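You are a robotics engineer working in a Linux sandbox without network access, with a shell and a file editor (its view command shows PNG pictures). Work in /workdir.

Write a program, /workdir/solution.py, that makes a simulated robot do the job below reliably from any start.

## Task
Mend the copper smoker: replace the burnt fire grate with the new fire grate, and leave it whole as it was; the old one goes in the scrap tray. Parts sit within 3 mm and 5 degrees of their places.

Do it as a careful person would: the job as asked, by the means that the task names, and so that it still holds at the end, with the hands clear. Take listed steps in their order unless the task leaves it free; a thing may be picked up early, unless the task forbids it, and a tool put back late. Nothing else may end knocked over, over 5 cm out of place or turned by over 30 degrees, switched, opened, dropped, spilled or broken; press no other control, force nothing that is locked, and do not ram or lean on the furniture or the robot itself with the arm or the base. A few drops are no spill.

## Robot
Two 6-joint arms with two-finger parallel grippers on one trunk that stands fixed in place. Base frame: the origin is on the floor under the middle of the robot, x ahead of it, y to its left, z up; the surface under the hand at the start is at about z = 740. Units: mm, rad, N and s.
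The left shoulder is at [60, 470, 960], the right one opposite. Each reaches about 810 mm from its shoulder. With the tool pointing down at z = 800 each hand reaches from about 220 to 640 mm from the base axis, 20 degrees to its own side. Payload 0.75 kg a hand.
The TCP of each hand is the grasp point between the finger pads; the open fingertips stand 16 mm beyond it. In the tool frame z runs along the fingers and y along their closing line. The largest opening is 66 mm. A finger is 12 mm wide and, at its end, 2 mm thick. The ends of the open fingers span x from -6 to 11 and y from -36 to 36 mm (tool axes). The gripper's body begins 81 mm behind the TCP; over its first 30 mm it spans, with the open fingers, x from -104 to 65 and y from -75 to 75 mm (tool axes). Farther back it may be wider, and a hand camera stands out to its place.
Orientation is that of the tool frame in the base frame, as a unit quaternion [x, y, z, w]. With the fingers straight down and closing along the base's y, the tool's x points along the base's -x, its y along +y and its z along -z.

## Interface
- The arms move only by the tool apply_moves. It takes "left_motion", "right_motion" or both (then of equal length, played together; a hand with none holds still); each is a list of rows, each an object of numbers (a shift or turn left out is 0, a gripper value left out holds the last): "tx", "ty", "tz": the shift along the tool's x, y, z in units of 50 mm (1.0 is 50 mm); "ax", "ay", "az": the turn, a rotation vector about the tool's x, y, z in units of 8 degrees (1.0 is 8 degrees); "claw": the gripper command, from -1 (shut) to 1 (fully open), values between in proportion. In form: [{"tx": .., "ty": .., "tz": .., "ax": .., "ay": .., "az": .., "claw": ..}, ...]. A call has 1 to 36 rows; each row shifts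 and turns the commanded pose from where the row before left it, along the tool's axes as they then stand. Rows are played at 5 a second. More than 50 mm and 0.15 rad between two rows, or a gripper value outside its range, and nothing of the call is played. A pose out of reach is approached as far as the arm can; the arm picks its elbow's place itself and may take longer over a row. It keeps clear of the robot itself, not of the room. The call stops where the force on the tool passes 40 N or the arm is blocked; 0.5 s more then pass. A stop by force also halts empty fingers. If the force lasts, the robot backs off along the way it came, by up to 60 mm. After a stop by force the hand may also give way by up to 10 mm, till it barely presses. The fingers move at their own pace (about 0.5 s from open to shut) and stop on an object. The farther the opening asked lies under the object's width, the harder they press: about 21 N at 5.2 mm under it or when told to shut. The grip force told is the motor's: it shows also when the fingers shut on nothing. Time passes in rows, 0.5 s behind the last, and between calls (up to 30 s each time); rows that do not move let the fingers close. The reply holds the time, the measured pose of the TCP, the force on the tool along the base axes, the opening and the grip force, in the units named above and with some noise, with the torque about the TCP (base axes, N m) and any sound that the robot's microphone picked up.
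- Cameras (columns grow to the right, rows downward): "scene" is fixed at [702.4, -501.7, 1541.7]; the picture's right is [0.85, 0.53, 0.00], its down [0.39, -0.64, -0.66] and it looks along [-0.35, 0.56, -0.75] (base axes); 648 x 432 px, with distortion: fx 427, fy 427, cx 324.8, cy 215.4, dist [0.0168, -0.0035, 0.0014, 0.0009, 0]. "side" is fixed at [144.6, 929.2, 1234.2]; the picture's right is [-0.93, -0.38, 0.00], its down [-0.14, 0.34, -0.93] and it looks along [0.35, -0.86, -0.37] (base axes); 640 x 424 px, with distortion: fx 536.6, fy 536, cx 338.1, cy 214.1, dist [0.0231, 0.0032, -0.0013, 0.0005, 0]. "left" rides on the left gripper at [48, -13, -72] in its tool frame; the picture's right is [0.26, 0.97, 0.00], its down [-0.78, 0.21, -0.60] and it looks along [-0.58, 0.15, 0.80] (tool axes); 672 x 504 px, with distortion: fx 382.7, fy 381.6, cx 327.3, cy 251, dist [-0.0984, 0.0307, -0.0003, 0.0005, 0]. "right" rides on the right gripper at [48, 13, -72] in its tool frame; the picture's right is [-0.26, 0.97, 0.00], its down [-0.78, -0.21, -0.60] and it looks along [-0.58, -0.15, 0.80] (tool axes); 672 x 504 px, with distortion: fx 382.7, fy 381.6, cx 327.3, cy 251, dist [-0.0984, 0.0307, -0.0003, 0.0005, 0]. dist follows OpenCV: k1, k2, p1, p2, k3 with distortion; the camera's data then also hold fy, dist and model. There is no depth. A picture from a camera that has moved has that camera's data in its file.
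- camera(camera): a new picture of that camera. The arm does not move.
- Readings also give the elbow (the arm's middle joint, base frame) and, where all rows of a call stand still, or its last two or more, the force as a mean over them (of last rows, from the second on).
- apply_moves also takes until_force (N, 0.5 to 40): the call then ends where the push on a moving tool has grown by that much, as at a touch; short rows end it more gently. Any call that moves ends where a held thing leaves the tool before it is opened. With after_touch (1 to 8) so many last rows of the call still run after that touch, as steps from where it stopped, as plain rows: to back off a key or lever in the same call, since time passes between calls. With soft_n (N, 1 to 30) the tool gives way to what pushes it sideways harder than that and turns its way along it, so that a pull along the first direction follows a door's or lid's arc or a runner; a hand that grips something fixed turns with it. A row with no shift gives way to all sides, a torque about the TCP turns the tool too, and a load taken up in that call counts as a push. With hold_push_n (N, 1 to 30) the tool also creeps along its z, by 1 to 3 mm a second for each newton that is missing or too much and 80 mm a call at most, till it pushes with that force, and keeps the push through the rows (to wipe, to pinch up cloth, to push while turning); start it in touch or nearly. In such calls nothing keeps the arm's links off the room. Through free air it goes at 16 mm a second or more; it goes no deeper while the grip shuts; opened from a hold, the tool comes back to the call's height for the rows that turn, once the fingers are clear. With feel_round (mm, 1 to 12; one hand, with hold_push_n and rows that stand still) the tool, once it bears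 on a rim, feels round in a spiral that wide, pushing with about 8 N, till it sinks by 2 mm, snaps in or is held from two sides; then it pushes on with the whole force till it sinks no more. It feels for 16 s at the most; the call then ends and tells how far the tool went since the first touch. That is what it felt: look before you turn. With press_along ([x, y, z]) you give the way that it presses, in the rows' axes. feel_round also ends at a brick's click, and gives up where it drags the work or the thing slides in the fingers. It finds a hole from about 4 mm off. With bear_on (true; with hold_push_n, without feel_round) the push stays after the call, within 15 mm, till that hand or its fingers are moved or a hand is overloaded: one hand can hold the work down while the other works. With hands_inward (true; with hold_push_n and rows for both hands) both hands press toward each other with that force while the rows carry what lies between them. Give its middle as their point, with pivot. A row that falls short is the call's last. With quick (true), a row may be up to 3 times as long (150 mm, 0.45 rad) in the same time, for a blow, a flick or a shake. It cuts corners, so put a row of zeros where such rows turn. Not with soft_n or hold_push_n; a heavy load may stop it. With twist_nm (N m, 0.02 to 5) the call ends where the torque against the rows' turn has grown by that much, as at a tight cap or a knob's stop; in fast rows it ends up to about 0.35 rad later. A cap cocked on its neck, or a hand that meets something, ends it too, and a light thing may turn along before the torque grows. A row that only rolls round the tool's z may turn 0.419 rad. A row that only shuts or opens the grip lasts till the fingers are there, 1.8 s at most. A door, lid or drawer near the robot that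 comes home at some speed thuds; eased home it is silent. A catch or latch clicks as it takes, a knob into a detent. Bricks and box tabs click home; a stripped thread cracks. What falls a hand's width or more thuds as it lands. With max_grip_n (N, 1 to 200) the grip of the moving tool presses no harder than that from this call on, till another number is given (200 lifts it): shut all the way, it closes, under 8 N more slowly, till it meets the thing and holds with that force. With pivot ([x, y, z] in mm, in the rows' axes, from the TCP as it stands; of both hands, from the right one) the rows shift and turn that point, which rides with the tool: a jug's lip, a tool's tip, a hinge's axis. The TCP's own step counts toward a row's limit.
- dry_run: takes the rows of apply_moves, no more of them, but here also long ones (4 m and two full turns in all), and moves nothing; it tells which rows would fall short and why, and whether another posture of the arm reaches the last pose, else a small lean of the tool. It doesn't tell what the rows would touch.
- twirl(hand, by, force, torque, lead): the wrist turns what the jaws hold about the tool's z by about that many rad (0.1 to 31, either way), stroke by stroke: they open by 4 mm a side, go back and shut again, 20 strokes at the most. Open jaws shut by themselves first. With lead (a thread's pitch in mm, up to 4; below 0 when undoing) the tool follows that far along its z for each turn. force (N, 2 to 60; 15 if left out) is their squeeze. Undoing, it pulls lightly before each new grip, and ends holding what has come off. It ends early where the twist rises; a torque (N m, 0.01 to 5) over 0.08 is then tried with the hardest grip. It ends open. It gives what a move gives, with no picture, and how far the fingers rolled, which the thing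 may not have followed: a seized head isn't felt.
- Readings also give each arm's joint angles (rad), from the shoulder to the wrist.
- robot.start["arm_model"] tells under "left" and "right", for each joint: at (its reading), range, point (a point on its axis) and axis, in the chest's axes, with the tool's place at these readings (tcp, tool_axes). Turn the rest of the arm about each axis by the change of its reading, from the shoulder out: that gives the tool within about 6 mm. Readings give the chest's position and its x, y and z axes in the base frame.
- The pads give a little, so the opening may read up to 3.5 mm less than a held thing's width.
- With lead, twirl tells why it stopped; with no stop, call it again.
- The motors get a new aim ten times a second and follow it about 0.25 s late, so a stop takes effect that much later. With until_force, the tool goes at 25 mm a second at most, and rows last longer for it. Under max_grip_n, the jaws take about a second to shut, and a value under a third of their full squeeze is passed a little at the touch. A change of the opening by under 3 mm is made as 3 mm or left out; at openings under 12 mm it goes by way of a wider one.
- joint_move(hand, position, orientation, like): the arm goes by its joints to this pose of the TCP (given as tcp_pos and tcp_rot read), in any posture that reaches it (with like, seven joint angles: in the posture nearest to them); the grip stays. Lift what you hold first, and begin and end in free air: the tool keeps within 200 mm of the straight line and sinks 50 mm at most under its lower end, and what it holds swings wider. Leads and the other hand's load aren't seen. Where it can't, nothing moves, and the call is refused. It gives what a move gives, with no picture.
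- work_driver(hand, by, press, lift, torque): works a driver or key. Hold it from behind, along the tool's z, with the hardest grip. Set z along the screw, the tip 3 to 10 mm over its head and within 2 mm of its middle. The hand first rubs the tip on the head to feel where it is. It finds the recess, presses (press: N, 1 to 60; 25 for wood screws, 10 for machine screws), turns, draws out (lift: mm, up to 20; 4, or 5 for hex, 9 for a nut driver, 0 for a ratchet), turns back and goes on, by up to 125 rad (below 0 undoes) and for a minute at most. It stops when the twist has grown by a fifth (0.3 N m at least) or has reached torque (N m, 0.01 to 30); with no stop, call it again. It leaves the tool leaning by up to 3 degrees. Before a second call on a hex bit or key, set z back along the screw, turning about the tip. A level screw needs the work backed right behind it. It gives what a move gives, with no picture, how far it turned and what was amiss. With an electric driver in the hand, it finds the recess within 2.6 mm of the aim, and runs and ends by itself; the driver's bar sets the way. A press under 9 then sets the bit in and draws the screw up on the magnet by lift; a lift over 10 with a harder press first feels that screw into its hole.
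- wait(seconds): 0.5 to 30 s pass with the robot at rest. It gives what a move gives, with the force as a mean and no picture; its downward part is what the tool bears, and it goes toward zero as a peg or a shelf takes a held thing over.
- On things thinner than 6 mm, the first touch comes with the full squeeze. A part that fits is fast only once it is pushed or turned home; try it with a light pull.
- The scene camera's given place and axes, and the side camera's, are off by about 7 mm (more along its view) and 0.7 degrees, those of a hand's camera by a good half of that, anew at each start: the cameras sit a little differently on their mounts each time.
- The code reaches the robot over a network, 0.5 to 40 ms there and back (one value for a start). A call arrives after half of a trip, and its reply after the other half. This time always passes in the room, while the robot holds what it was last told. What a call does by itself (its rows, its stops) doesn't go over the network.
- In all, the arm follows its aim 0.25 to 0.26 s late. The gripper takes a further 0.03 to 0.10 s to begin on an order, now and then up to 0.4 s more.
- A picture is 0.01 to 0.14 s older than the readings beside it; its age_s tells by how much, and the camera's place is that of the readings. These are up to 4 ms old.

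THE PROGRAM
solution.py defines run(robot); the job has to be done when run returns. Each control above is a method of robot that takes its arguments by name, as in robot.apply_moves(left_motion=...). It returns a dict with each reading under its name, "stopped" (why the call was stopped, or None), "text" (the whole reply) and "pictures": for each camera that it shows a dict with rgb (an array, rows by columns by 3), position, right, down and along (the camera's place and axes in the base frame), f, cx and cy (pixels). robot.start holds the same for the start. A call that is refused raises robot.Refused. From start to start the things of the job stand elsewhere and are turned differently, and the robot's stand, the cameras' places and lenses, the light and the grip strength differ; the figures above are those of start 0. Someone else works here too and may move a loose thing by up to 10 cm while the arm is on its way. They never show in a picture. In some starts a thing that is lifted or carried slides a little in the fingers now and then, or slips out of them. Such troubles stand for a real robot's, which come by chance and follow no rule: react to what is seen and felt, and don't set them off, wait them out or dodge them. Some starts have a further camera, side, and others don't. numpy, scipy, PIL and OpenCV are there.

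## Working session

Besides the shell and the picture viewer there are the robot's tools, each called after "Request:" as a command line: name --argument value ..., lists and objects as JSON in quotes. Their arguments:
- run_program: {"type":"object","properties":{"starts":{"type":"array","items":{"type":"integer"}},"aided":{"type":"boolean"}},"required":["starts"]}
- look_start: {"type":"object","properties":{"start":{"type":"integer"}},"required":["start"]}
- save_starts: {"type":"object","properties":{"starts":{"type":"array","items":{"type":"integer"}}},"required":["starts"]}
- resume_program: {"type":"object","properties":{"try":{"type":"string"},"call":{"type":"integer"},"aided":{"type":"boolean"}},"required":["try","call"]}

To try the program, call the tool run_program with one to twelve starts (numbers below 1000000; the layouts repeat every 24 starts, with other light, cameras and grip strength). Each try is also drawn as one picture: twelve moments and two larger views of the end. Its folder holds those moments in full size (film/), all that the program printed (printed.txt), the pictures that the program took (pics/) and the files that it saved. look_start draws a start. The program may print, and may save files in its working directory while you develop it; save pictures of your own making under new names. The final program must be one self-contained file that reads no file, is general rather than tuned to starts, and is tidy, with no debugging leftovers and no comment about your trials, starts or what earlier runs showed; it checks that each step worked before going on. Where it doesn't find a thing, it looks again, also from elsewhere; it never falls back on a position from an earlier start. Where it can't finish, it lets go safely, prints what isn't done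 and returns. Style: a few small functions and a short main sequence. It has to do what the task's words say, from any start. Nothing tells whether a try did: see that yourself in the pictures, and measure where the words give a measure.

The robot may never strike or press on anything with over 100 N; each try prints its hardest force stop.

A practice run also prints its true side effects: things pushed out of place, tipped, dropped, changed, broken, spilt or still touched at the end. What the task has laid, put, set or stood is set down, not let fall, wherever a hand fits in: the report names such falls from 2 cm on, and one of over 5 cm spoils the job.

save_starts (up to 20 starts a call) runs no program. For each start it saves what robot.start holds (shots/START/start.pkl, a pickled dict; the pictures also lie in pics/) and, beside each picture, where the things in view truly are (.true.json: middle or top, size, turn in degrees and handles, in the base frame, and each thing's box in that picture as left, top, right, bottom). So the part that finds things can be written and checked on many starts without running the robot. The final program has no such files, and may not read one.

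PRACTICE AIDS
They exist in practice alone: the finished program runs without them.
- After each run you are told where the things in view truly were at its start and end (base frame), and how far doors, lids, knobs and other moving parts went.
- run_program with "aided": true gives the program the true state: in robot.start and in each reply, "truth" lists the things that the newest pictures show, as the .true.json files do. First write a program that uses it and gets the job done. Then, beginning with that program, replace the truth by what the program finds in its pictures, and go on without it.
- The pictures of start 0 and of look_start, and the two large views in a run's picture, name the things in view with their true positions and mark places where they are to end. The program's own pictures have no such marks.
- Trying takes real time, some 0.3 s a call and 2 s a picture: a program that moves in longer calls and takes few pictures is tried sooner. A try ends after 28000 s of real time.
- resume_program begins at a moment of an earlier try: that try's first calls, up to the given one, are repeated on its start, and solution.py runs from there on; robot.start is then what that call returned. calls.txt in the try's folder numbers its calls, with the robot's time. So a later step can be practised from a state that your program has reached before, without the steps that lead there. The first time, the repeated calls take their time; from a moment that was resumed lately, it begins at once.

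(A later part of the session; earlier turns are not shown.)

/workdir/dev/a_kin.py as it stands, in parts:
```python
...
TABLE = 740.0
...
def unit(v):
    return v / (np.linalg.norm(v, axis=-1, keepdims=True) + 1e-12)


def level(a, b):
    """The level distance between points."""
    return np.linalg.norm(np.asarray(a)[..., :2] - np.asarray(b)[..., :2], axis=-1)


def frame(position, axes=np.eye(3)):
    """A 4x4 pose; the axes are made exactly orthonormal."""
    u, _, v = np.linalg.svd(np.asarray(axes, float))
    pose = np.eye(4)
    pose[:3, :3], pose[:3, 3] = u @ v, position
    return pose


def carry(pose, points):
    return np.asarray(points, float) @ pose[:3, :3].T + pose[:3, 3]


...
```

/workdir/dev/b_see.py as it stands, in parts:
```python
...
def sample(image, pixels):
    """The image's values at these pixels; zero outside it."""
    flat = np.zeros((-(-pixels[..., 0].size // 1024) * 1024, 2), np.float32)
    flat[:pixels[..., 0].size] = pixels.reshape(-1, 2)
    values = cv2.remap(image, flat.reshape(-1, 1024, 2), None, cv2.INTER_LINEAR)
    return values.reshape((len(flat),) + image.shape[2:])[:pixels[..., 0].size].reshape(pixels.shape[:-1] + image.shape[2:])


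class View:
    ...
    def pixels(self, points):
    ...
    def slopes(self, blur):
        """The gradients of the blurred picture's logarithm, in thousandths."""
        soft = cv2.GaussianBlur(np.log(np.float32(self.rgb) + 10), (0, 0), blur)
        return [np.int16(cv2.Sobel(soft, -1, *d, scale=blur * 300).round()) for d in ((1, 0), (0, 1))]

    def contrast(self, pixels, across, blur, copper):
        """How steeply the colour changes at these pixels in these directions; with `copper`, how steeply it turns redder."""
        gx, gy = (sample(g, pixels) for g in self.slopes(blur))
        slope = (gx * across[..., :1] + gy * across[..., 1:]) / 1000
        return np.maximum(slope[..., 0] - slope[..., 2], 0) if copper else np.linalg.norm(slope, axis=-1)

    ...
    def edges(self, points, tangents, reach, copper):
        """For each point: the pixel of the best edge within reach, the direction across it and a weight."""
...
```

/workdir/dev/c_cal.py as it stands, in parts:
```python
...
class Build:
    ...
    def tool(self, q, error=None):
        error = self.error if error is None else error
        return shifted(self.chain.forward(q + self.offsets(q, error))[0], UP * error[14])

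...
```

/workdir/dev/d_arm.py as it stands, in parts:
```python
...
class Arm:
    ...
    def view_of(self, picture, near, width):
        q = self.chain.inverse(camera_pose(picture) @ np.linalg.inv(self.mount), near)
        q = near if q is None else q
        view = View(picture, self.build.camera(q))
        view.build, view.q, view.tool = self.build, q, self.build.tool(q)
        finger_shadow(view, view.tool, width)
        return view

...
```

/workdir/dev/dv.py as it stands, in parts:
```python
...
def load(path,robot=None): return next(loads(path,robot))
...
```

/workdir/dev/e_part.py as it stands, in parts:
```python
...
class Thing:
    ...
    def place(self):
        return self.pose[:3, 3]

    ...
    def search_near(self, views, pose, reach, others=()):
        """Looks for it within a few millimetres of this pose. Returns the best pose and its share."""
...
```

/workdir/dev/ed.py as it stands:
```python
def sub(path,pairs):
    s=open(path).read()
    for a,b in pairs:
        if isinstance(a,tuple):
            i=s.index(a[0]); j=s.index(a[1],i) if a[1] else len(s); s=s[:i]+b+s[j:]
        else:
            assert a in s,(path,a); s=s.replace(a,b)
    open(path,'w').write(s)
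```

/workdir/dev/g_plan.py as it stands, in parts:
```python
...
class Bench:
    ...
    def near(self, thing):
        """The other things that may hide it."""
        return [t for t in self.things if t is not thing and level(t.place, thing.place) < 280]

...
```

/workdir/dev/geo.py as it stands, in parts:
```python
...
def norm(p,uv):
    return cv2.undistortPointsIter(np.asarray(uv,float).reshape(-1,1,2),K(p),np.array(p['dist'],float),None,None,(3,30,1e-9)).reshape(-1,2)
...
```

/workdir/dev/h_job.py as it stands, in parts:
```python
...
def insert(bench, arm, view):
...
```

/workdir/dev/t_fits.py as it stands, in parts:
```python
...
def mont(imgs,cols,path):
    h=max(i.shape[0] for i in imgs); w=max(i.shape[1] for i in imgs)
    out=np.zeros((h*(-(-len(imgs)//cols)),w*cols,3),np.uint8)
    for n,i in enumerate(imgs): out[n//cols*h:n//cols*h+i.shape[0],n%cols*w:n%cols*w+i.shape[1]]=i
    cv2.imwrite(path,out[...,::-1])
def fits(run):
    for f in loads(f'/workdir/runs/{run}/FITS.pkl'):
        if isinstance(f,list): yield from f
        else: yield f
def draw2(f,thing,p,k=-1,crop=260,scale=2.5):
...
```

View /workdir/v/gate.png

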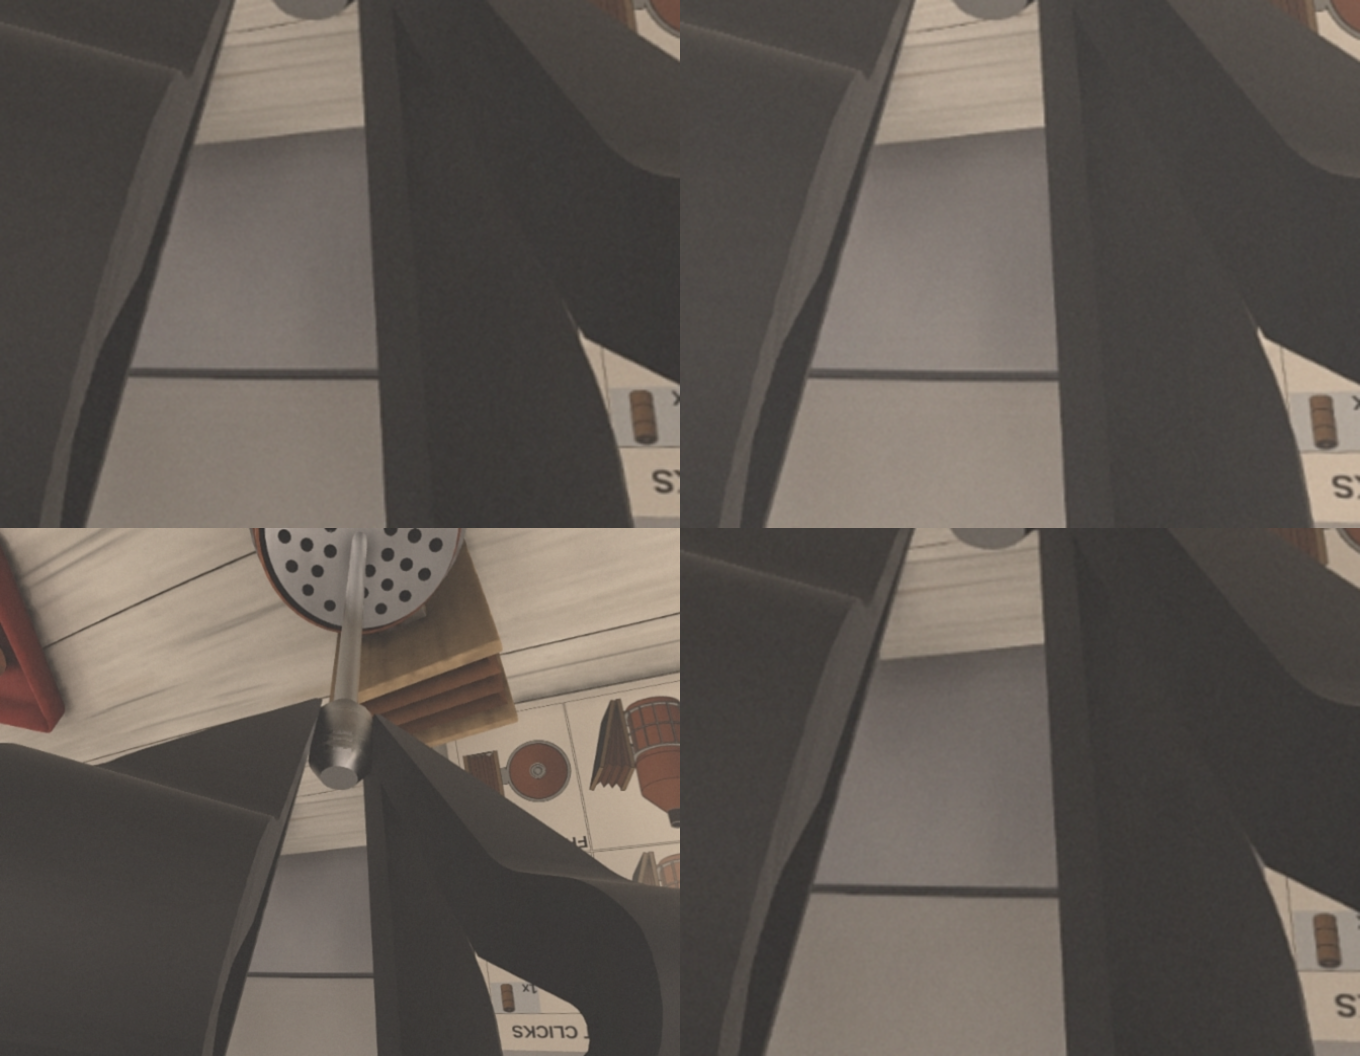

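```bash
cd /workdir; python3 - <<'E'
import cv2,glob,numpy as np
fs=sorted(glob.glob('/workdir/runs/030_start45/pics/*left.png'))[-6:]
ims=[cv2.imread(f) for f in fs]
crop=lambda im:cv2.resize(np.uint8(255*(im[0:125,230:490]/255)**.7),None,fx=4,fy=4,interpolation=cv2.INTER_CUBIC)
cv2.imwrite('/workdir/v/gate.png',np.vstack([crop(ims[0]),crop(ims[2])]))
E
```

```text
(no output)
```

View /workdir/v/gate.png

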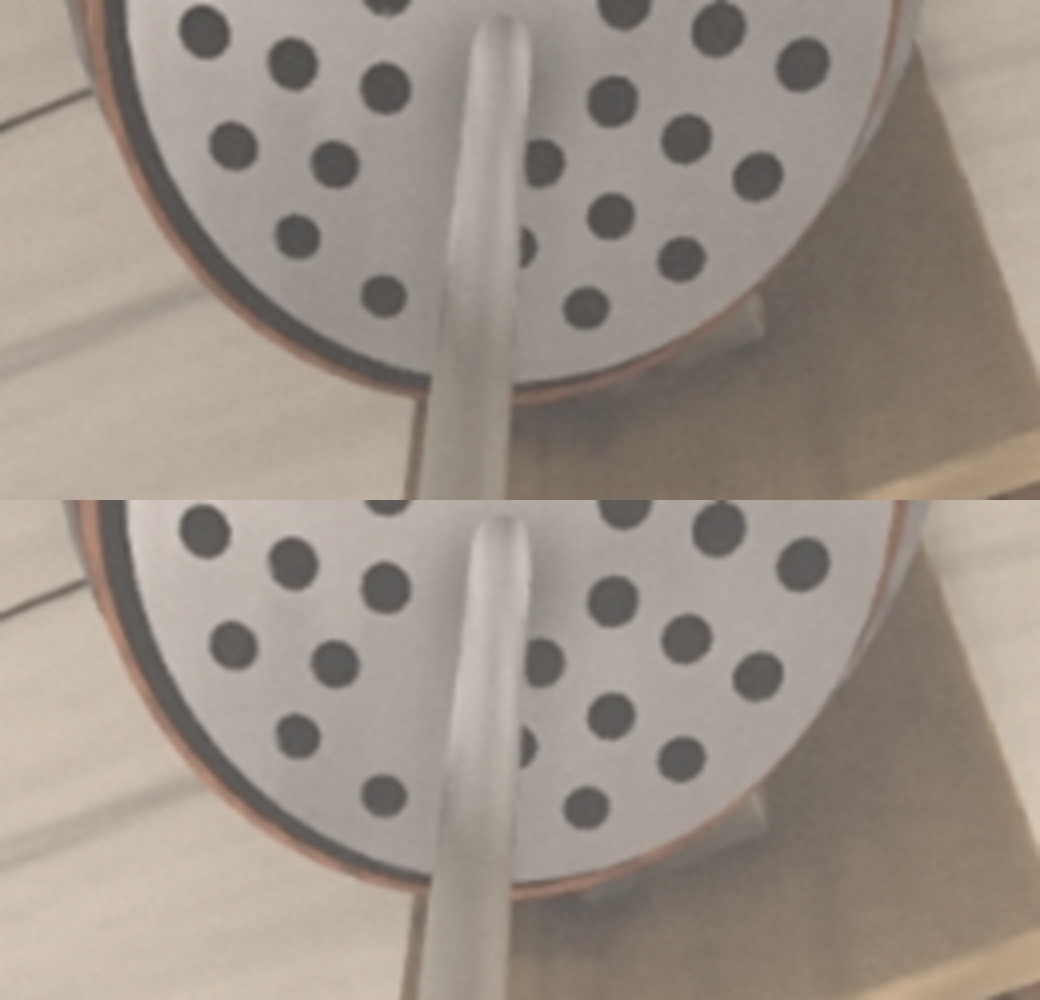

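```bash
cd /workdir; cat > /tmp/t.py <<'E'
import sys; sys.path.insert(0,'/workdir/dev')
from t_fits import *
ims=[]
for run,lines in (('029_start45',(88,)),('029_start40',(99,)),('029_start43',None),('029_start46',None)):
    F=[f for f in fits(run) if f[1].name.startswith('smo') and f[0] in('rec',) and any(o.name=='new grate' and o.place[2]>850 for o in f[5])]
    f=F[0]; ims.append(draw2(f,f[1],f[2],crop=220,scale=3))
mont(ims,2,'/workdir/v/a.png')
E
python3 /tmp/t.py
```

```text
(no output)
```

View /workdir/v/a.png

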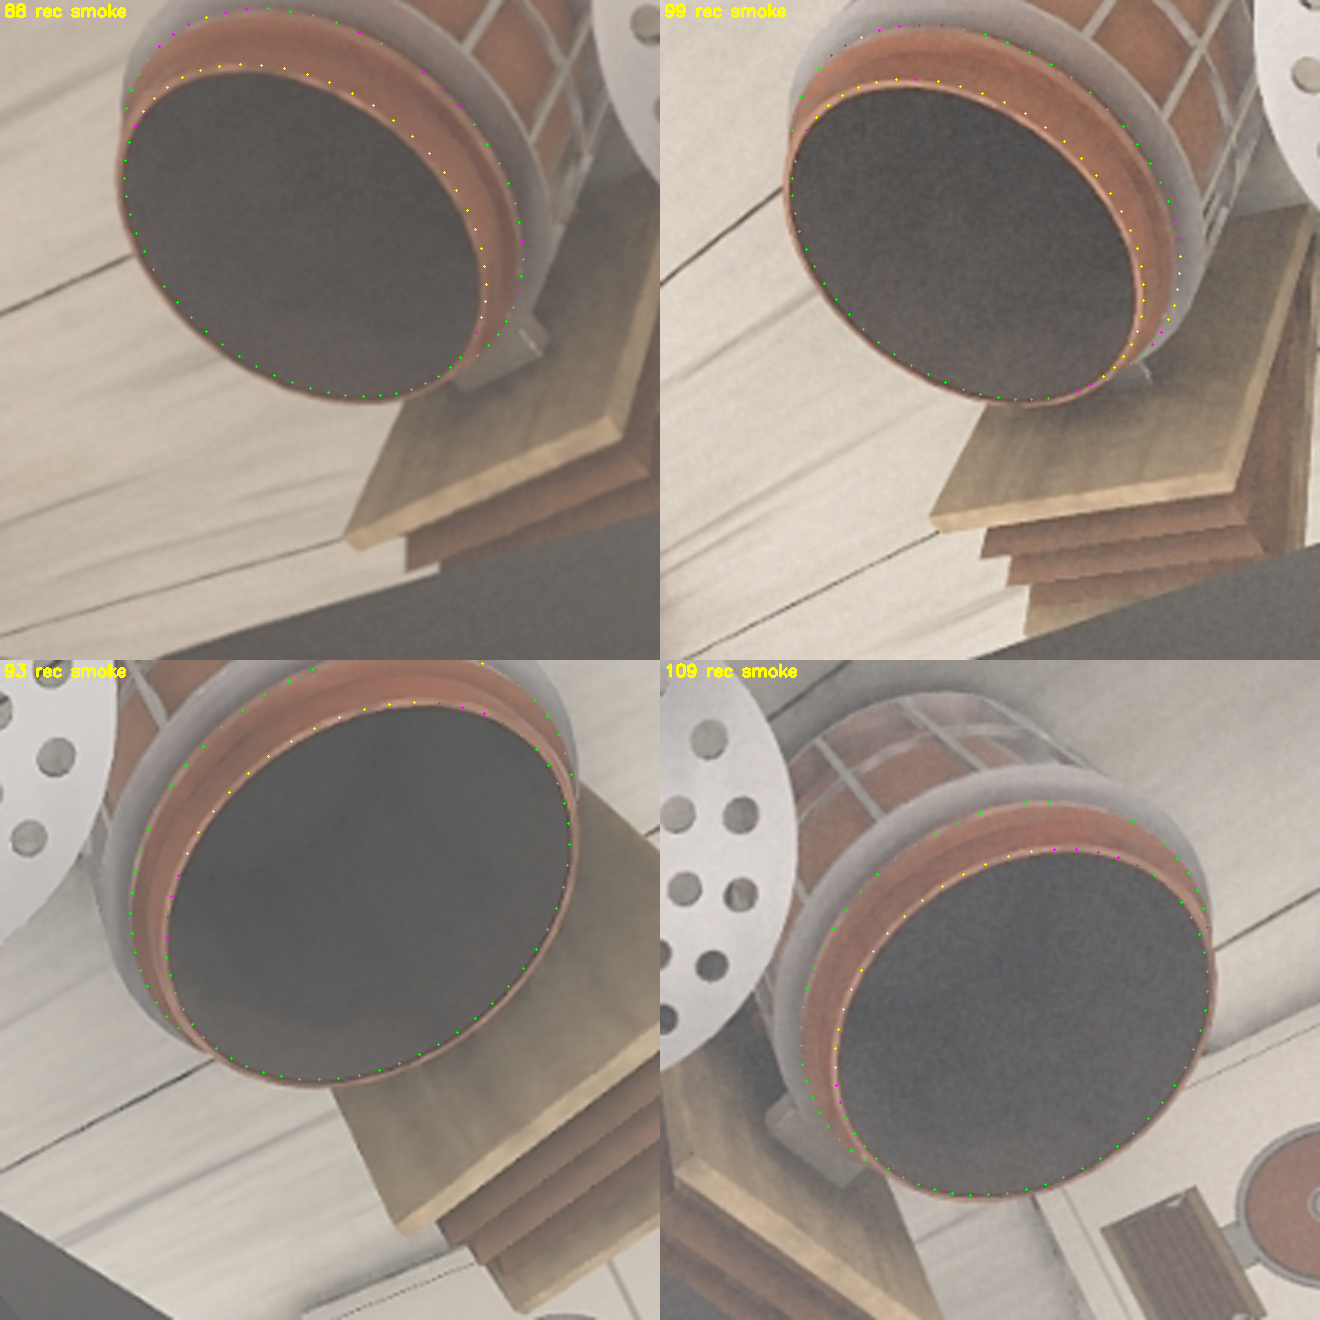

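```bash
cd /workdir; cat > /tmp/t.py <<'E'
import sys,glob; sys.path.insert(0,'/workdir/dev')
from t_fits import *
from scipy.optimize import least_squares
for run in sorted(glob.glob('/workdir/runs/02[49]_start*')):
  run=run.split('/')[-1]
  F=[f for f in fits(run) if f[1].name.startswith('smo') and f[0] in('rec',) and f[3]>.4 and not any(o.name=='liner' and level(o.place,f[1].place)<30 for o in f[5]) and any(o.name=='new grate' and o.place[2]>850 for o in f[5])]
  for f in F[:1]:
    v=f[4][0]; p=f[2]
    ang=np.linspace(0,2*np.pi,72,endpoint=False); out=np.c_[np.cos(ang),np.sin(ang),0*ang]
    toward=np.arctan2(*(v.eye-p[:3,3])[1::-1])
    rs=np.arange(35,44,0.1)
    res={}
    for mode in ('lum','chroma'):
        im=cv2.GaussianBlur(np.float32(v.rgb),(0,0),0.5)
        im=im[...,0] if mode=='lum' else np.log(im[...,0]+10)-np.log(im[...,2]+10)
        prof=sample(im,v.pixels(p[:3,3]+UP*120+rs[None,:,None]*out[:,None]))
        g=cv2.GaussianBlur(np.gradient(prof,axis=1),(15,1),2.5)
        k=g[:,10:72].argmax(1)+10
        r=rs[k]; ok=sample(v.free,v.pixels(p[:3,3]+UP*120+40*out))>.9
        A=np.c_[np.ones(72),np.cos(ang-toward),np.sin(ang-toward),np.cos(2*(ang-toward)),np.sin(2*(ang-toward))]
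        s=least_squares(lambda x:(A@x-r)[ok],[40,0,0,0,0],loss='soft_l1',f_scale=.2)
        res[mode]=(s.x.round(2),np.median(np.abs(s.fun)).round(2))
    print(run[-2:],'view',np.degrees(np.arctan2(level(v.eye,p[:3,3]),v.eye[2]-860)).round(),res['lum'],res['chroma'])
E
python3 /tmp/t.py
```

```text
24 view 30.0 (array([40.5 , -0.99, -0.07,  0.02,  0.05]), np.float64(0.09)) (array([39.7 , -0.81, -0.05, -0.15,  0.01]), np.float64(0.06))
27 view 30.0 (array([40.37, -1.11, -0.23,  0.1 ,  0.22]), np.float64(0.12)) (array([39.54, -0.79,  0.  , -0.16,  0.01]), np.float64(0.12))
29 view 30.0 (array([40.51, -1.38, -0.37,  0.06,  0.19]), np.float64(0.1)) (array([39.42, -0.77, -0.19, -0.25,  0.02]), np.float64(0.08))
40 view 40.0 (array([39.99, -2.16,  0.46,  0.  , -0.  ]), np.float64(0.06)) (array([39.  , -1.95,  0.48, -0.17,  0.03]), np.float64(0.09))
41 view 31.0 (array([40.34, -0.97, -0.7 , -0.06,  0.28]), np.float64(0.15)) (array([39.43, -0.64, -0.47, -0.13,  0.05]), np.float64(0.07))
42 view 30.0 (array([40.64, -1.29, -0.12,  0.18,  0.04]), np.float64(0.06)) (array([39.76, -0.95, -0.04, -0.14, -0.  ]), np.float64(0.06))
43 view 31.0 (array([40.58, -1.06,  0.21, -0.1 , -0.12]), np.float64(0.09)) (array([39.87, -0.86,  0.07, -0.21, -0.04]), np.float64(0.06))
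44 view 31.0 (array([40.12,  0.39, -0.18,  0.04,  0.16]), np.float64(0.09)) (array([39.08,  0.88, -0.  , -0.24, -0.03]), np.float64(0.08))
45 view 39.0 (array([40.26, -2.08,  0.12, -0.02,  0.03]), np.float64(0.1)) (array([39.41, -1.78,  0.11, -0.21,  0.02]), np.float64(0.09))
46 view 32.0 (array([40.65, -1.3 , -0.16,  0.04,  0.13]), np.float64(0.11)) (array([39.74, -0.87, -0.1 , -0.15, -0.02]), np.float64(0.06))
```

```bash
cd /workdir; cat > /tmp/e.py <<'E'
import sys; sys.path.insert(0,'/workdir/dev')
from ed import sub
sub('/workdir/dev/b_see.py',[
('''        """The gradients of the blurred picture's logarithm, in thousandths."""
        soft = cv2.GaussianBlur(np.log(np.float32(self.rgb) + 10), (0, 0), blur)
''','''        """The gradients of the blurred picture's logarithm and of its redness, in thousandths."""
        colour = np.float32(self.rgb)
        soft = cv2.GaussianBlur(np.dstack([np.log(colour + 10), (colour[..., 0] - colour[..., 2]) / (0.7 * colour.mean())]), (0, 0), blur)
'''),
('''np.maximum(slope[..., 0] - slope[..., 2], 0) if copper else np.linalg.norm(slope, axis=-1)''','''np.maximum(slope[..., 3], 0) if copper else np.linalg.norm(slope[..., :3], axis=-1)'''),
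])
E
python3 /tmp/e.py; cat > /tmp/t.py <<'E'
import sys,glob; sys.path.insert(0,'/workdir/dev')
from t_fits import *
import collections
R=collections.defaultdict(list)
for run in sorted(glob.glob('/workdir/runs/029_start4[0-6]'))+sorted(glob.glob('/workdir/runs/024_start2[479]')):
  run=run.split('/')[-1]
  for f in fits(run):
    tag,body,p,share,views,others,line=f
    if not body.name.startswith('smo') or tag=='WIDE' or share<.3: continue
    v=views[0]; v.__dict__.pop('slopes',None)
    inside=[o.name[:3] for o in others if level(o.place,p[:3,3])<10 and abs(o.place[2]-TABLE-o.seat)<5]
    key=(tag[:4].strip('0123456789'),'fun' if 'fun' in inside else 'lin' if 'lin' in inside else 'empty')
    q,s=body.search_near([v],frame([*p[:2,3],TABLE]),3,others)
    pts,tan=body.edges(q,v.eye,others,3); found,ac,w=v.edges(carry(q,pts),tan@q[:3,:3].T,2,True); px=v.pixels(carry(q,pts))
    outw=v.pixels(carry(q,pts*[1+1/42,1+1/42,1]))-px
    m=((found-px)*ac).sum(1)/(outw*ac).sum(1)
    a=(pts[:,2]>115)&(w>.5); c=(pts[:,2]<115)&(w>.5)
    away=unit((q[:3,3]-v.eye)*[1,1,0])
    R[key].append((share,s,(q[:3,3]-p[:3,3])@away,np.median(m[a]) if a.sum()>4 else np.nan,np.median(m[c]) if c.sum()>4 else np.nan))
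for k,v in sorted(R.items()):
    v=np.array(v); print(k,len(v),'old share %.2f new %.2f (min %.2f) shift away %.2f+-%.2f rim %.2f bead %.2f'%(v[:,0].mean(),v[:,1].mean(),v[:,1].min(),v[:,2].mean(),v[:,2].std(),np.nanmean(v[:,3]),np.nanmean(v[:,4])))
E
python3 /tmp/t.py 2>&1 | grep -v Warn
```

```text
  v=np.array(v); print(k,len(v),'old share %.2f new %.2f (min %.2f) shift away %.2f+-%.2f rim %.2f bead %.2f'%(v[:,0].mean(),v[:,1].mean(),v[:,1].min(),v[:,2].mean(),v[:,2].std(),np.nanmean(v[:,3]),np.nanmean(v[:,4])))
(' +', 'fun') 20 old share 0.48 new 0.58 (min 0.46) shift away -0.03+-0.04 rim nan bead 0.00
(' +', 'lin') 90 old share 0.94 new 0.95 (min 0.64) shift away -0.17+-0.07 rim -0.03 bead 0.03
('gate', 'empty') 17 old share 0.69 new 0.74 (min 0.37) shift away -0.07+-0.08 rim -0.10 bead 0.04
('gate', 'lin') 20 old share 0.89 new 0.92 (min 0.73) shift away -0.30+-0.11 rim -0.03 bead 0.07
('rec', 'empty') 50 old share 0.75 new 0.84 (min 0.51) shift away 0.06+-0.40 rim -0.13 bead 0.08
('rec', 'lin') 30 old share 0.77 new 0.78 (min 0.56) shift away -0.28+-0.26 rim -0.08 bead 0.11
```

```bash
cd /workdir; cat > /tmp/t.py <<'E'
import sys,glob; sys.path.insert(0,'/workdir/dev')
from t_fits import *
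from scipy.optimize import least_squares
def lum(v,p,z=120,r0=40.3):
    ang=np.linspace(0,2*np.pi,72,endpoint=False); out=np.c_[np.cos(ang),np.sin(ang),0*ang]
    toward=np.arctan2(*(v.eye-p[:3,3])[1::-1]); rs=np.arange(35,44,0.1)
    im=cv2.GaussianBlur(np.float32(v.rgb),(0,0),0.5)[...,0]
    prof=sample(im,v.pixels(p[:3,3]+UP*z+rs[None,:,None]*out[:,None]))
    g=cv2.GaussianBlur(np.gradient(prof,axis=1),(15,1),2.5); r=rs[g[:,10:80].argmax(1)+10]; ok=sample(v.free,v.pixels(p[:3,3]+UP*120+40*out))>.9
    A=np.c_[np.ones(72),np.cos(ang-toward),np.sin(ang-toward)]
    return least_squares(lambda x:(A@x-r)[ok],[40,0,0],loss='soft_l1',f_scale=.2).x.round(2)
for run in sorted(glob.glob('/workdir/runs/02[49]_start*')):
  run=run.split('/')[-1]
  F=[f for f in fits(run) if f[1].name.startswith('smo') and f[0] in('rec',) and f[3]>.4 and not any(o.name=='liner' and level(o.place,f[1].place)<30 for o in f[5]) and any(o.name=='new grate' and o.place[2]>850 for o in f[5])]
  for f in F[:1]:
    v=f[4][0]; p=f[2]; body=f[1]; s0=frame([*p[:2,3],TABLE])
    q,s=body.search_near([v],s0,3,f[5])
    q2,s2=body.fit([v],q,[2,2,2,.003,.003],f[5]); q2,s2=body.fit([v],q2,[2,2,2,.003,.003],f[5])
    print(run[-2:],'%.2f'%s,(q-p)[:3,3].round(1),lum(v,q),'| free z %.2f'%s2,(q2-q)[:3,3].round(1),lum(v,q2))
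E
python3 /tmp/t.py
```

```text
24 0.92 [0.3 0.2 0. ] [40.5  -0.63 -0.01] | free z 0.90 [ 0.3  0.2 -0.6] [40.59 -0.67  0.04]
27 0.83 [0.4 0.1 0. ] [40.34 -0.68 -0.19] | free z 0.84 [ 0.9  0.5 -1.7] [40.64 -0.66 -0.01]
29 0.83 [ 0.2  0.1 -0. ] [40.53 -1.2  -0.24] | free z 0.85 [ 0.5  0.2 -0.9] [40.69 -1.21 -0.14]
40 0.61 [ 0.  -0.7  0. ] [40.13 -1.65  0.33] | free z 0.79 [ 0.6 -2.8 -2.7] [40.58 -0.97  0.07]
41 0.70 [0.  0.2 0. ] [40.22 -0.75 -0.35] | free z 0.87 [ 1.1  0.7 -1.9] [40.54 -0.65  0.  ]
42 0.89 [0.2 0.3 0. ] [40.69 -1.    0.04] | free z 0.85 [ 0.2  0.2 -0.3] [40.74 -0.97  0.08]
43 0.83 [ 0.6  0.  -0. ] [40.59 -0.47  0.14] | free z 0.83 [-0.1 -0.   0. ] [40.59 -0.56  0.11]
44 0.60 [-1.3 -0.8 -0. ] [40.07 -1.04 -0.51] | free z 0.78 [ 1.4  0.9 -2.6] [40.55 -0.99 -0.07]
45 0.79 [ 0.7 -1.4 -0. ] [40.56 -0.92  0.11] | free z 0.75 [ 0.5 -1.2 -1.6] [40.84 -1.01  0.02]
46 0.88 [ 0.5  0.1 -0. ] [40.68 -0.81 -0.11] | free z 0.84 [ 0.4  0.1 -0.7] [40.8  -0.82 -0.03]
```

```bash
cd /workdir; cat > /tmp/t.py <<'E'
import sys,glob,json; sys.path.insert(0,'/workdir/dev')
from t_fits import *
f=[f for f in fits('029_start45') if f[0]=='hold' and f[1].name=='new grate'][-1]
ck=max(int(s.split('ck')[-1][:-4]) for s in glob.glob('/workdir/runs/029_start45/ck*.pkl') if int(s.split('ck')[-1][:-4])<206)
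n,truth,(b,_)=load(f'/workdir/runs/029_start45/ck{ck}.pkl'); arm=b.arms[0]
v0=f[4][0]; arm.load=b.new; arm.hold=np.linalg.inv(v0.tool)@f[2]; body=b.body; body.pose=frame([417.6,223.5,740])
ims=[]
for name in sorted(glob.glob('/workdir/runs/030_start45/pics/*left.png'))[-6:][:3]:
    pic=json.load(open(name[:-4]+'.json')); pic['rgb']=np.ascontiguousarray(cv2.imread(name)[...,::-1])
    v=arm.view_of(pic,v0.q,12.5); b.new.pose=v.tool@arm.hold
    g,sg=b.new.fit([v],b.new.pose,[1.5,1,1.5,.015,.015],b.near(b.new),130)
    print('grate',carry(b.new.pose,UP*18).round(1),carry(g,UP*18).round(1),'%.2f'%sg)
    for rings in ([(40.3,120),(-45.9,107.5)],[(40.3,120),(-42.2,120),(-45.9,107.5)]):
        body.rings=np.array(rings)
        q,s=body.search_near([v],body.pose,3,b.near(body)); print('  ',q[:3,3].round(1),'%.2f'%s,len(body.edges(q,v.eye,b.near(body))[0]))
        ims.append(draw2(('g',body,q,s,[v],b.near(body),0),body,q,crop=250,scale=2.6)[:330])
mont(ims,2,'/workdir/v/a.png')
E
python3 /tmp/t.py
```

```text
grate [415.8 225.1 863.8] [415.9 225.2 863.8] 0.84
   [418.3 221.7 740. ] 0.71 61
   [418.4 221.7 740. ] 0.68 117
grate [415.8 225.3 862.7] [415.8 225.3 862.8] 0.84
   [418.2 221.7 740. ] 0.78 65
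   [418.2 221.7 740. ] 0.76 121
grate [417.6 224.4 861.3] [417.7 224.5 861.4] 0.85
   [418.2 221.8 740. ] 0.45 73
   [418.5 221.8 740. ] 0.58 129
```

View /workdir/v/a.png

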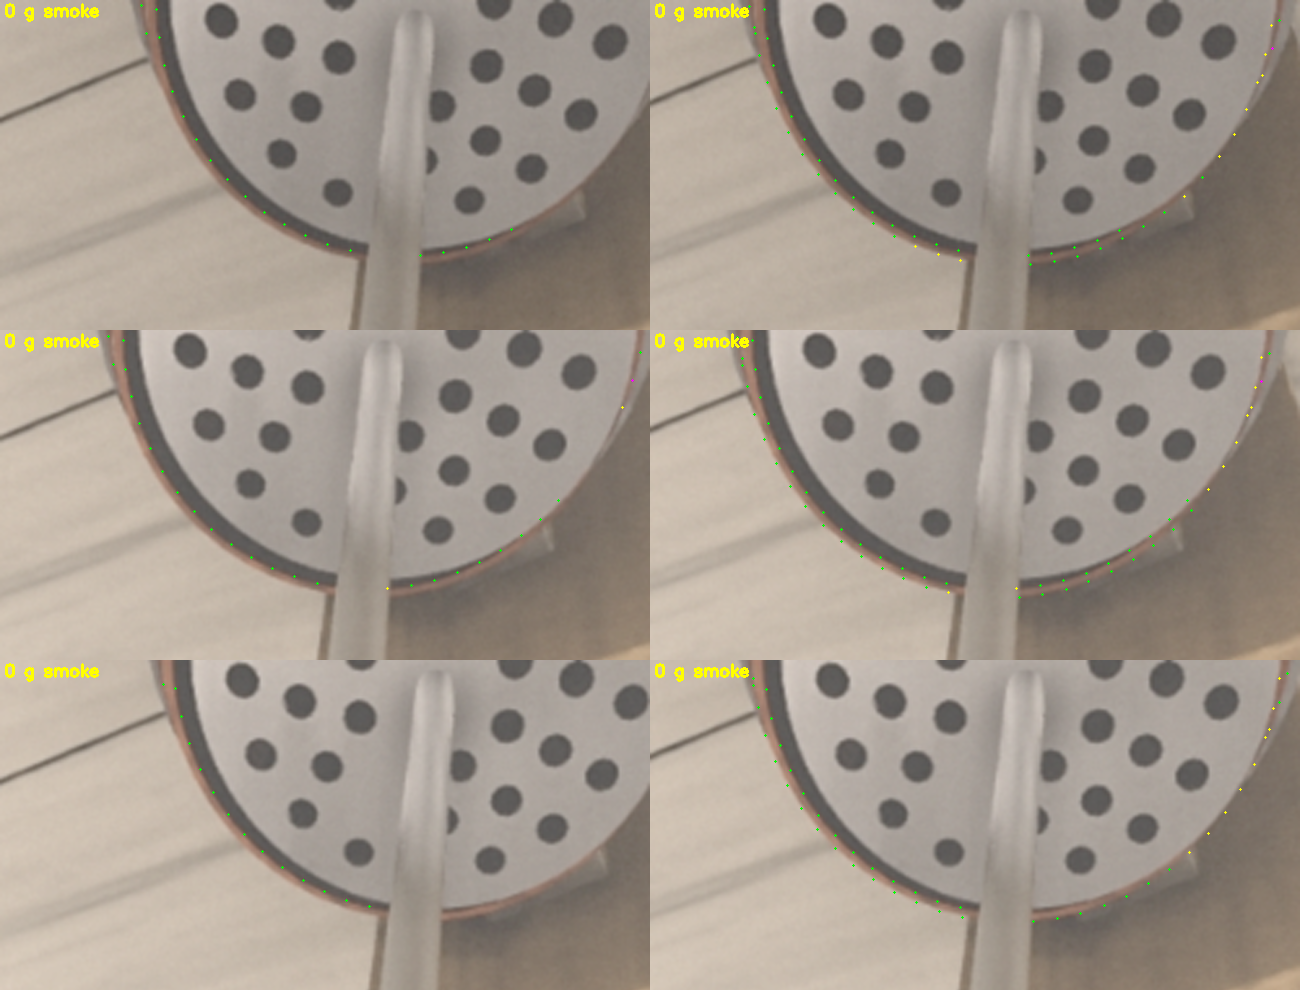

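```bash
cd /workdir; cat > /tmp/t.py <<'E'
import sys,glob,json; sys.path.insert(0,'/workdir/dev')
from t_fits import *
import collections
np.set_printoptions(precision=2,suppress=True,linewidth=220)
shown=0; hist=collections.Counter()
for run in ('029_start45','029_start40','029_start44','029_start41','029_start42'):
    L=load(f'/workdir/runs/{run}/LOG.pkl'); n,truth,(b,_)=load(f'/workdir/runs/{run}/ck52.pkl')
    i=0
    while i<len(L):
        j=i
        while j<len(L) and len(L[j][2])==2 and L[j][0]==L[i][0]: j+=1
        if j>i: hist[j-i]+=1
        if j-i>=8 and shown<4 and L[i][0]=='left':
            shown+=1; arm=b.arms[0]; print(run,i)
            ref=L[i-1][3]
            for k in range(i-1,j):
                s,q0,aims,q,F,w,band,tq=L[k]
                print('  dq',np.degrees(q-ref),'aim',np.degrees(aims[-1]-ref),'lag',np.degrees(aims[-1]-q),'p',carry(arm.build.tool(q),[0,0,130])-carry(arm.build.tool(ref),[0,0,130]))
            print('  band',np.degrees(band).round(2).tolist())
        i=max(j,i+1)
print(sorted(hist.items()))
E
python3 /tmp/t.py
```

```text
029_start45 145
  dq [0. 0. 0. 0. 0. 0.] aim [-0.   -0.05 -0.03  0.33 -0.13 -0.18] lag [-0.   -0.05 -0.03  0.33 -0.13 -0.18] p [0. 0. 0.]
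  dq [-0.02  0.24  0.    0.12  0.04 -0.02] aim [-0.    0.14 -0.62  0.53  0.25 -0.35] lag [ 0.02 -0.1  -0.62  0.41  0.21 -0.32] p [-0.73 -0.04 -2.09]
  dq [-0.1   0.33 -0.09  0.68  0.27 -0.79] aim [-0.    0.14 -0.83  0.6   0.39 -0.49] lag [ 0.1  -0.19 -0.75 -0.08  0.12  0.3 ] p [-2.63 -1.37 -2.59]
  dq [-0.1  -0.28 -0.21  0.28  0.14 -0.21] aim [ 0.08 -2.44 -0.96  0.12 -0.    0.13] lag [ 0.18 -2.17 -0.75 -0.17 -0.14  0.34] p [ 0.44 -1.03  3.48]
  dq [-0.12  0.08 -0.37  0.11  0.06 -0.11] aim [ 0.16  0.04 -0.96  0.03 -0.    0.13] lag [ 0.27 -0.04 -0.59 -0.08 -0.06  0.24] p [ 1.84 -0.79  1.78]
  dq [ 0.07  0.26 -0.24  0.4   0.39  0.13] aim [ 0.25  0.15 -0.18  0.27  0.25  0.13] lag [ 0.18 -0.11  0.06 -0.12 -0.13  0.  ] p [-2.19 -1.63 -1.14]
  dq [ 0.15 -0.15 -0.08 -0.26  0.11  0.23] aim [ 0.   -2.44 -0.18  0.07 -0.   -0.16] lag [-0.15 -2.3  -0.11  0.34 -0.12 -0.39] p [0.12 0.01 1.56]
  dq [-0.02  0.18 -0.24  0.01  0.35 -0.25] aim [-0.17  0.04 -0.62  0.53  0.25 -0.55] lag [-0.15 -0.14 -0.38  0.53 -0.1  -0.3 ] p [-0.42  0.43 -0.4 ]
  dq [-0.24  0.27 -0.25  0.52  0.32 -0.24] aim [-0.17  0.04 -0.62  0.72 -0.   -0.08] lag [ 0.07 -0.23 -0.37  0.21 -0.32  0.16] p [-0.78 -0.22 -1.09]
  band [[-0.04, -2.69, -0.47, -0.06, -0.24, -0.02], [0.12, -0.09, 0.08, 0.13, 0.13, 0.14]]
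029_start45 156
  dq [0. 0. 0. 0. 0. 0.] aim [ 0.22 -0.28  0.24 -0.25 -0.51  0.47] lag [ 0.22 -0.28  0.24 -0.25 -0.51  0.47] p [0. 0. 0.]
  dq [ 0.14 -0.51  0.25 -0.5  -0.49  0.65] aim [ 0.31 -2.82  0.39 -0.45 -0.78  0.81] lag [ 0.17 -2.31  0.14  0.05 -0.29  0.16] p [2.22 0.05 3.38]
  dq [ 0.14 -0.23  0.19 -0.22 -0.43  0.19] aim [ 0.31 -0.34 -0.23 -0.12 -0.23  0.38] lag [ 0.17 -0.11 -0.42  0.1   0.19  0.19] p [ 1.11 -0.87  1.3 ]
  dq [ 0.12 -0.21  0.21 -0.09 -0.46  0.17] aim [ 0.31 -0.34 -0.23 -0.12 -0.08  0.52] lag [ 0.19 -0.13 -0.44 -0.02  0.38  0.36] p [ 0.89 -1.25  1.11]
  dq [ 0.15 -0.22  0.33 -0.11  0.01  0.2 ] aim [ 0.31 -0.34 -0.23 -0.22  0.11  0.69] lag [ 0.16 -0.12 -0.55 -0.12  0.1   0.49] p [-1.96  0.52 -0.39]
  dq [ 0.13  0.06 -0.11 -0.27 -0.47  0.64] aim [ 0.31 -0.34 -0.4  -0.31 -0.54  0.82] lag [ 0.18 -0.4  -0.29 -0.04 -0.06  0.19] p [ 2.78 -1.63  1.04]
  dq [ 0.22 -0.5   0.14 -0.25 -0.33  0.29] aim [ 0.31 -2.82  0.24 -0.12 -0.23  0.38] lag [ 0.09 -2.32  0.09  0.13  0.09  0.09] p [ 1.   -1.45  3.76]
  dq [ 0.2  -0.26  0.35 -0.24 -0.27  0.26] aim [ 0.11 -0.34  0.24 -0.12 -0.18  0.38] lag [-0.09 -0.08 -0.11  0.12  0.09  0.11] p [-0.72 -0.13  0.2 ]
  dq [ 0.06  0.12  0.22 -0.25  0.06  0.29] aim [ 0.   -0.27 -0.23 -0.12 -0.18  0.45] lag [-0.06 -0.39 -0.45  0.13 -0.24  0.16] p [-1.3   1.75 -2.6 ]
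  band [[-0.04, -2.69, -0.44, -0.06, -0.32, -0.02], [0.12, -0.09, 0.14, 0.13, 0.09, 0.14]]
029_start45 185
  dq [0. 0. 0. 0. 0. 0.] aim [ 0.22 -0.54  0.4  -0.17 -0.27  0.25] lag [ 0.22 -0.54  0.4  -0.17 -0.27  0.25] p [0. 0. 0.]
  dq [ 0.13  0.01  0.47 -0.23 -0.26  0.07] aim [ 0.28 -2.63  0.66 -0.29 -0.37  0.42] lag [ 0.15 -2.64  0.18 -0.06 -0.12  0.34] p [-0.98  1.22 -2.52]
  dq [ 0.1  -0.06 -0.09 -0.    0.26  0.27] aim [ 0.16 -2.8  -0.34 -0.04  0.06  0.52] lag [ 0.06 -2.74 -0.25 -0.04 -0.19  0.24] p [-1.1  -0.05  0.9 ]
  dq [ 0.08 -0.39  0.43  0.   -0.32 -0.14] aim [ 0.16 -2.9   0.48 -0.16 -0.3   0.14] lag [ 0.07 -2.51  0.05 -0.16  0.03  0.28] p [-0.59 -0.33  0.71]
  dq [ 0.08 -0.36  0.33 -0.11 -0.25  0.14] aim [ 0.16 -0.74 -0.34 -0.27  0.06  0.45] lag [ 0.08 -0.38 -0.67 -0.16  0.32  0.31] p [-0.04  0.08  1.  ]
  dq [ 0.07 -0.28  0.24 -0.23  0.1   0.12] aim [ 0.16 -0.53 -0.41 -0.27  0.21  0.45] lag [ 0.09 -0.25 -0.65 -0.05  0.11  0.33] p [-0.79  1.67  0.88]
  dq [ 0.07 -0.1   0.15 -0.23  0.12  0.12] aim [ 0.16 -0.41 -0.41 -0.04 -0.26  0.45] lag [ 0.08 -0.3  -0.56  0.19 -0.38  0.33] p [-0.69  1.54 -0.02]
  dq [ 0.06  0.    0.25  0.06 -0.25  0.11] aim [ 0.16 -0.41  0.48  0.07 -0.48  0.45] lag [ 0.1  -0.41  0.23  0.01 -0.23  0.35] p [-0.58 -0.51 -1.29]
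  dq [ 0.07 -0.1   0.41 -0.11  0.26  0.64] aim [ 0.16 -2.63  0.48 -0.12  0.06  0.52] lag [ 0.09 -2.54  0.07 -0.   -0.19 -0.12] p [-2.96  2.6  -1.41]
  band [[0.03, -2.53, -0.65, -0.06, -0.21, -0.09], [0.15, -0.53, 0.28, 0.13, 0.22, 0.07]]
029_start45 216
  dq [0. 0. 0. 0. 0. 0.] aim [-0.08 -2.34  0.4   0.13 -0.31 -0.1 ] lag [-0.08 -2.34  0.4   0.13 -0.31 -0.1 ] p [0. 0. 0.]
  dq [-0.   -0.1   0.36 -0.   -0.14 -0.  ] aim [-0.08 -2.34  0.58  0.13 -0.4  -0.1 ] lag [-0.07 -2.23  0.22  0.13 -0.26 -0.1 ] p [-1.02  0.74 -1.1 ]
  dq [-0.05  0.22 -0.19  0.11 -0.43 -0.05] aim [-0.08  0.04 -0.7   0.13 -0.4  -0.1 ] lag [-0.02 -0.18 -0.51  0.02  0.03 -0.05] p [ 2.63 -2.11 -0.57]
  dq [-0.05  0.22 -0.11  0.11  0.46 -0.05] aim [-0.08 -2.25  0.45  0.    0.27 -0.1 ] lag [-0.03 -2.48  0.55 -0.11 -0.18 -0.06] p [-2.02  1.   -1.1 ]
  dq [-0.02 -0.07  0.41 -0.11 -0.05 -0.02] aim [-0.08 -2.45  0.73 -0.11 -0.29 -0.1 ] lag [-0.06 -2.37  0.32  0.   -0.24 -0.09] p [-1.3   1.87 -1.62]
  dq [-0.05  0.06  0.03 -0.   -0.26  0.07] aim [-0.08  0.04 -0.7   0.08 -0.29 -0.1 ] lag [-0.03 -0.02 -0.73  0.08 -0.03 -0.17] p [ 1.23 -0.41 -0.6 ]
  dq [-0.12  0.28  0.21  0.11  0.19 -0.06] aim [-0.08  0.04  0.45  0.08  0.27 -0.17] lag [ 0.04 -0.25  0.24 -0.04  0.08 -0.11] p [-2.14  1.75 -3.2 ]
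  dq [-0.13  0.14  0.38  0.11 -0.06 -0.07] aim [ 0.03 -2.25  0.45 -0.04 -0.29  0.01] lag [ 0.16 -2.39  0.07 -0.15 -0.23  0.08] p [-1.6   1.46 -3.  ]
  dq [-0.12 -0.06 -0.07  0.11 -0.16 -0.06] aim [ 0.12 -2.36 -0.7  -0.15 -0.29  0.08] lag [ 0.25 -2.3  -0.63 -0.27 -0.13  0.15] p [ 1.31 -0.58  0.82]
  band [[-0.04, -2.34, -0.93, -0.06, -0.25, -0.11], [0.13, 0.06, 0.33, 0.13, 0.42, 0.07]]
[(1, 74), (2, 16), (3, 10), (4, 4), (5, 8), (6, 3), (7, 5), (8, 24), (9, 1)]
```

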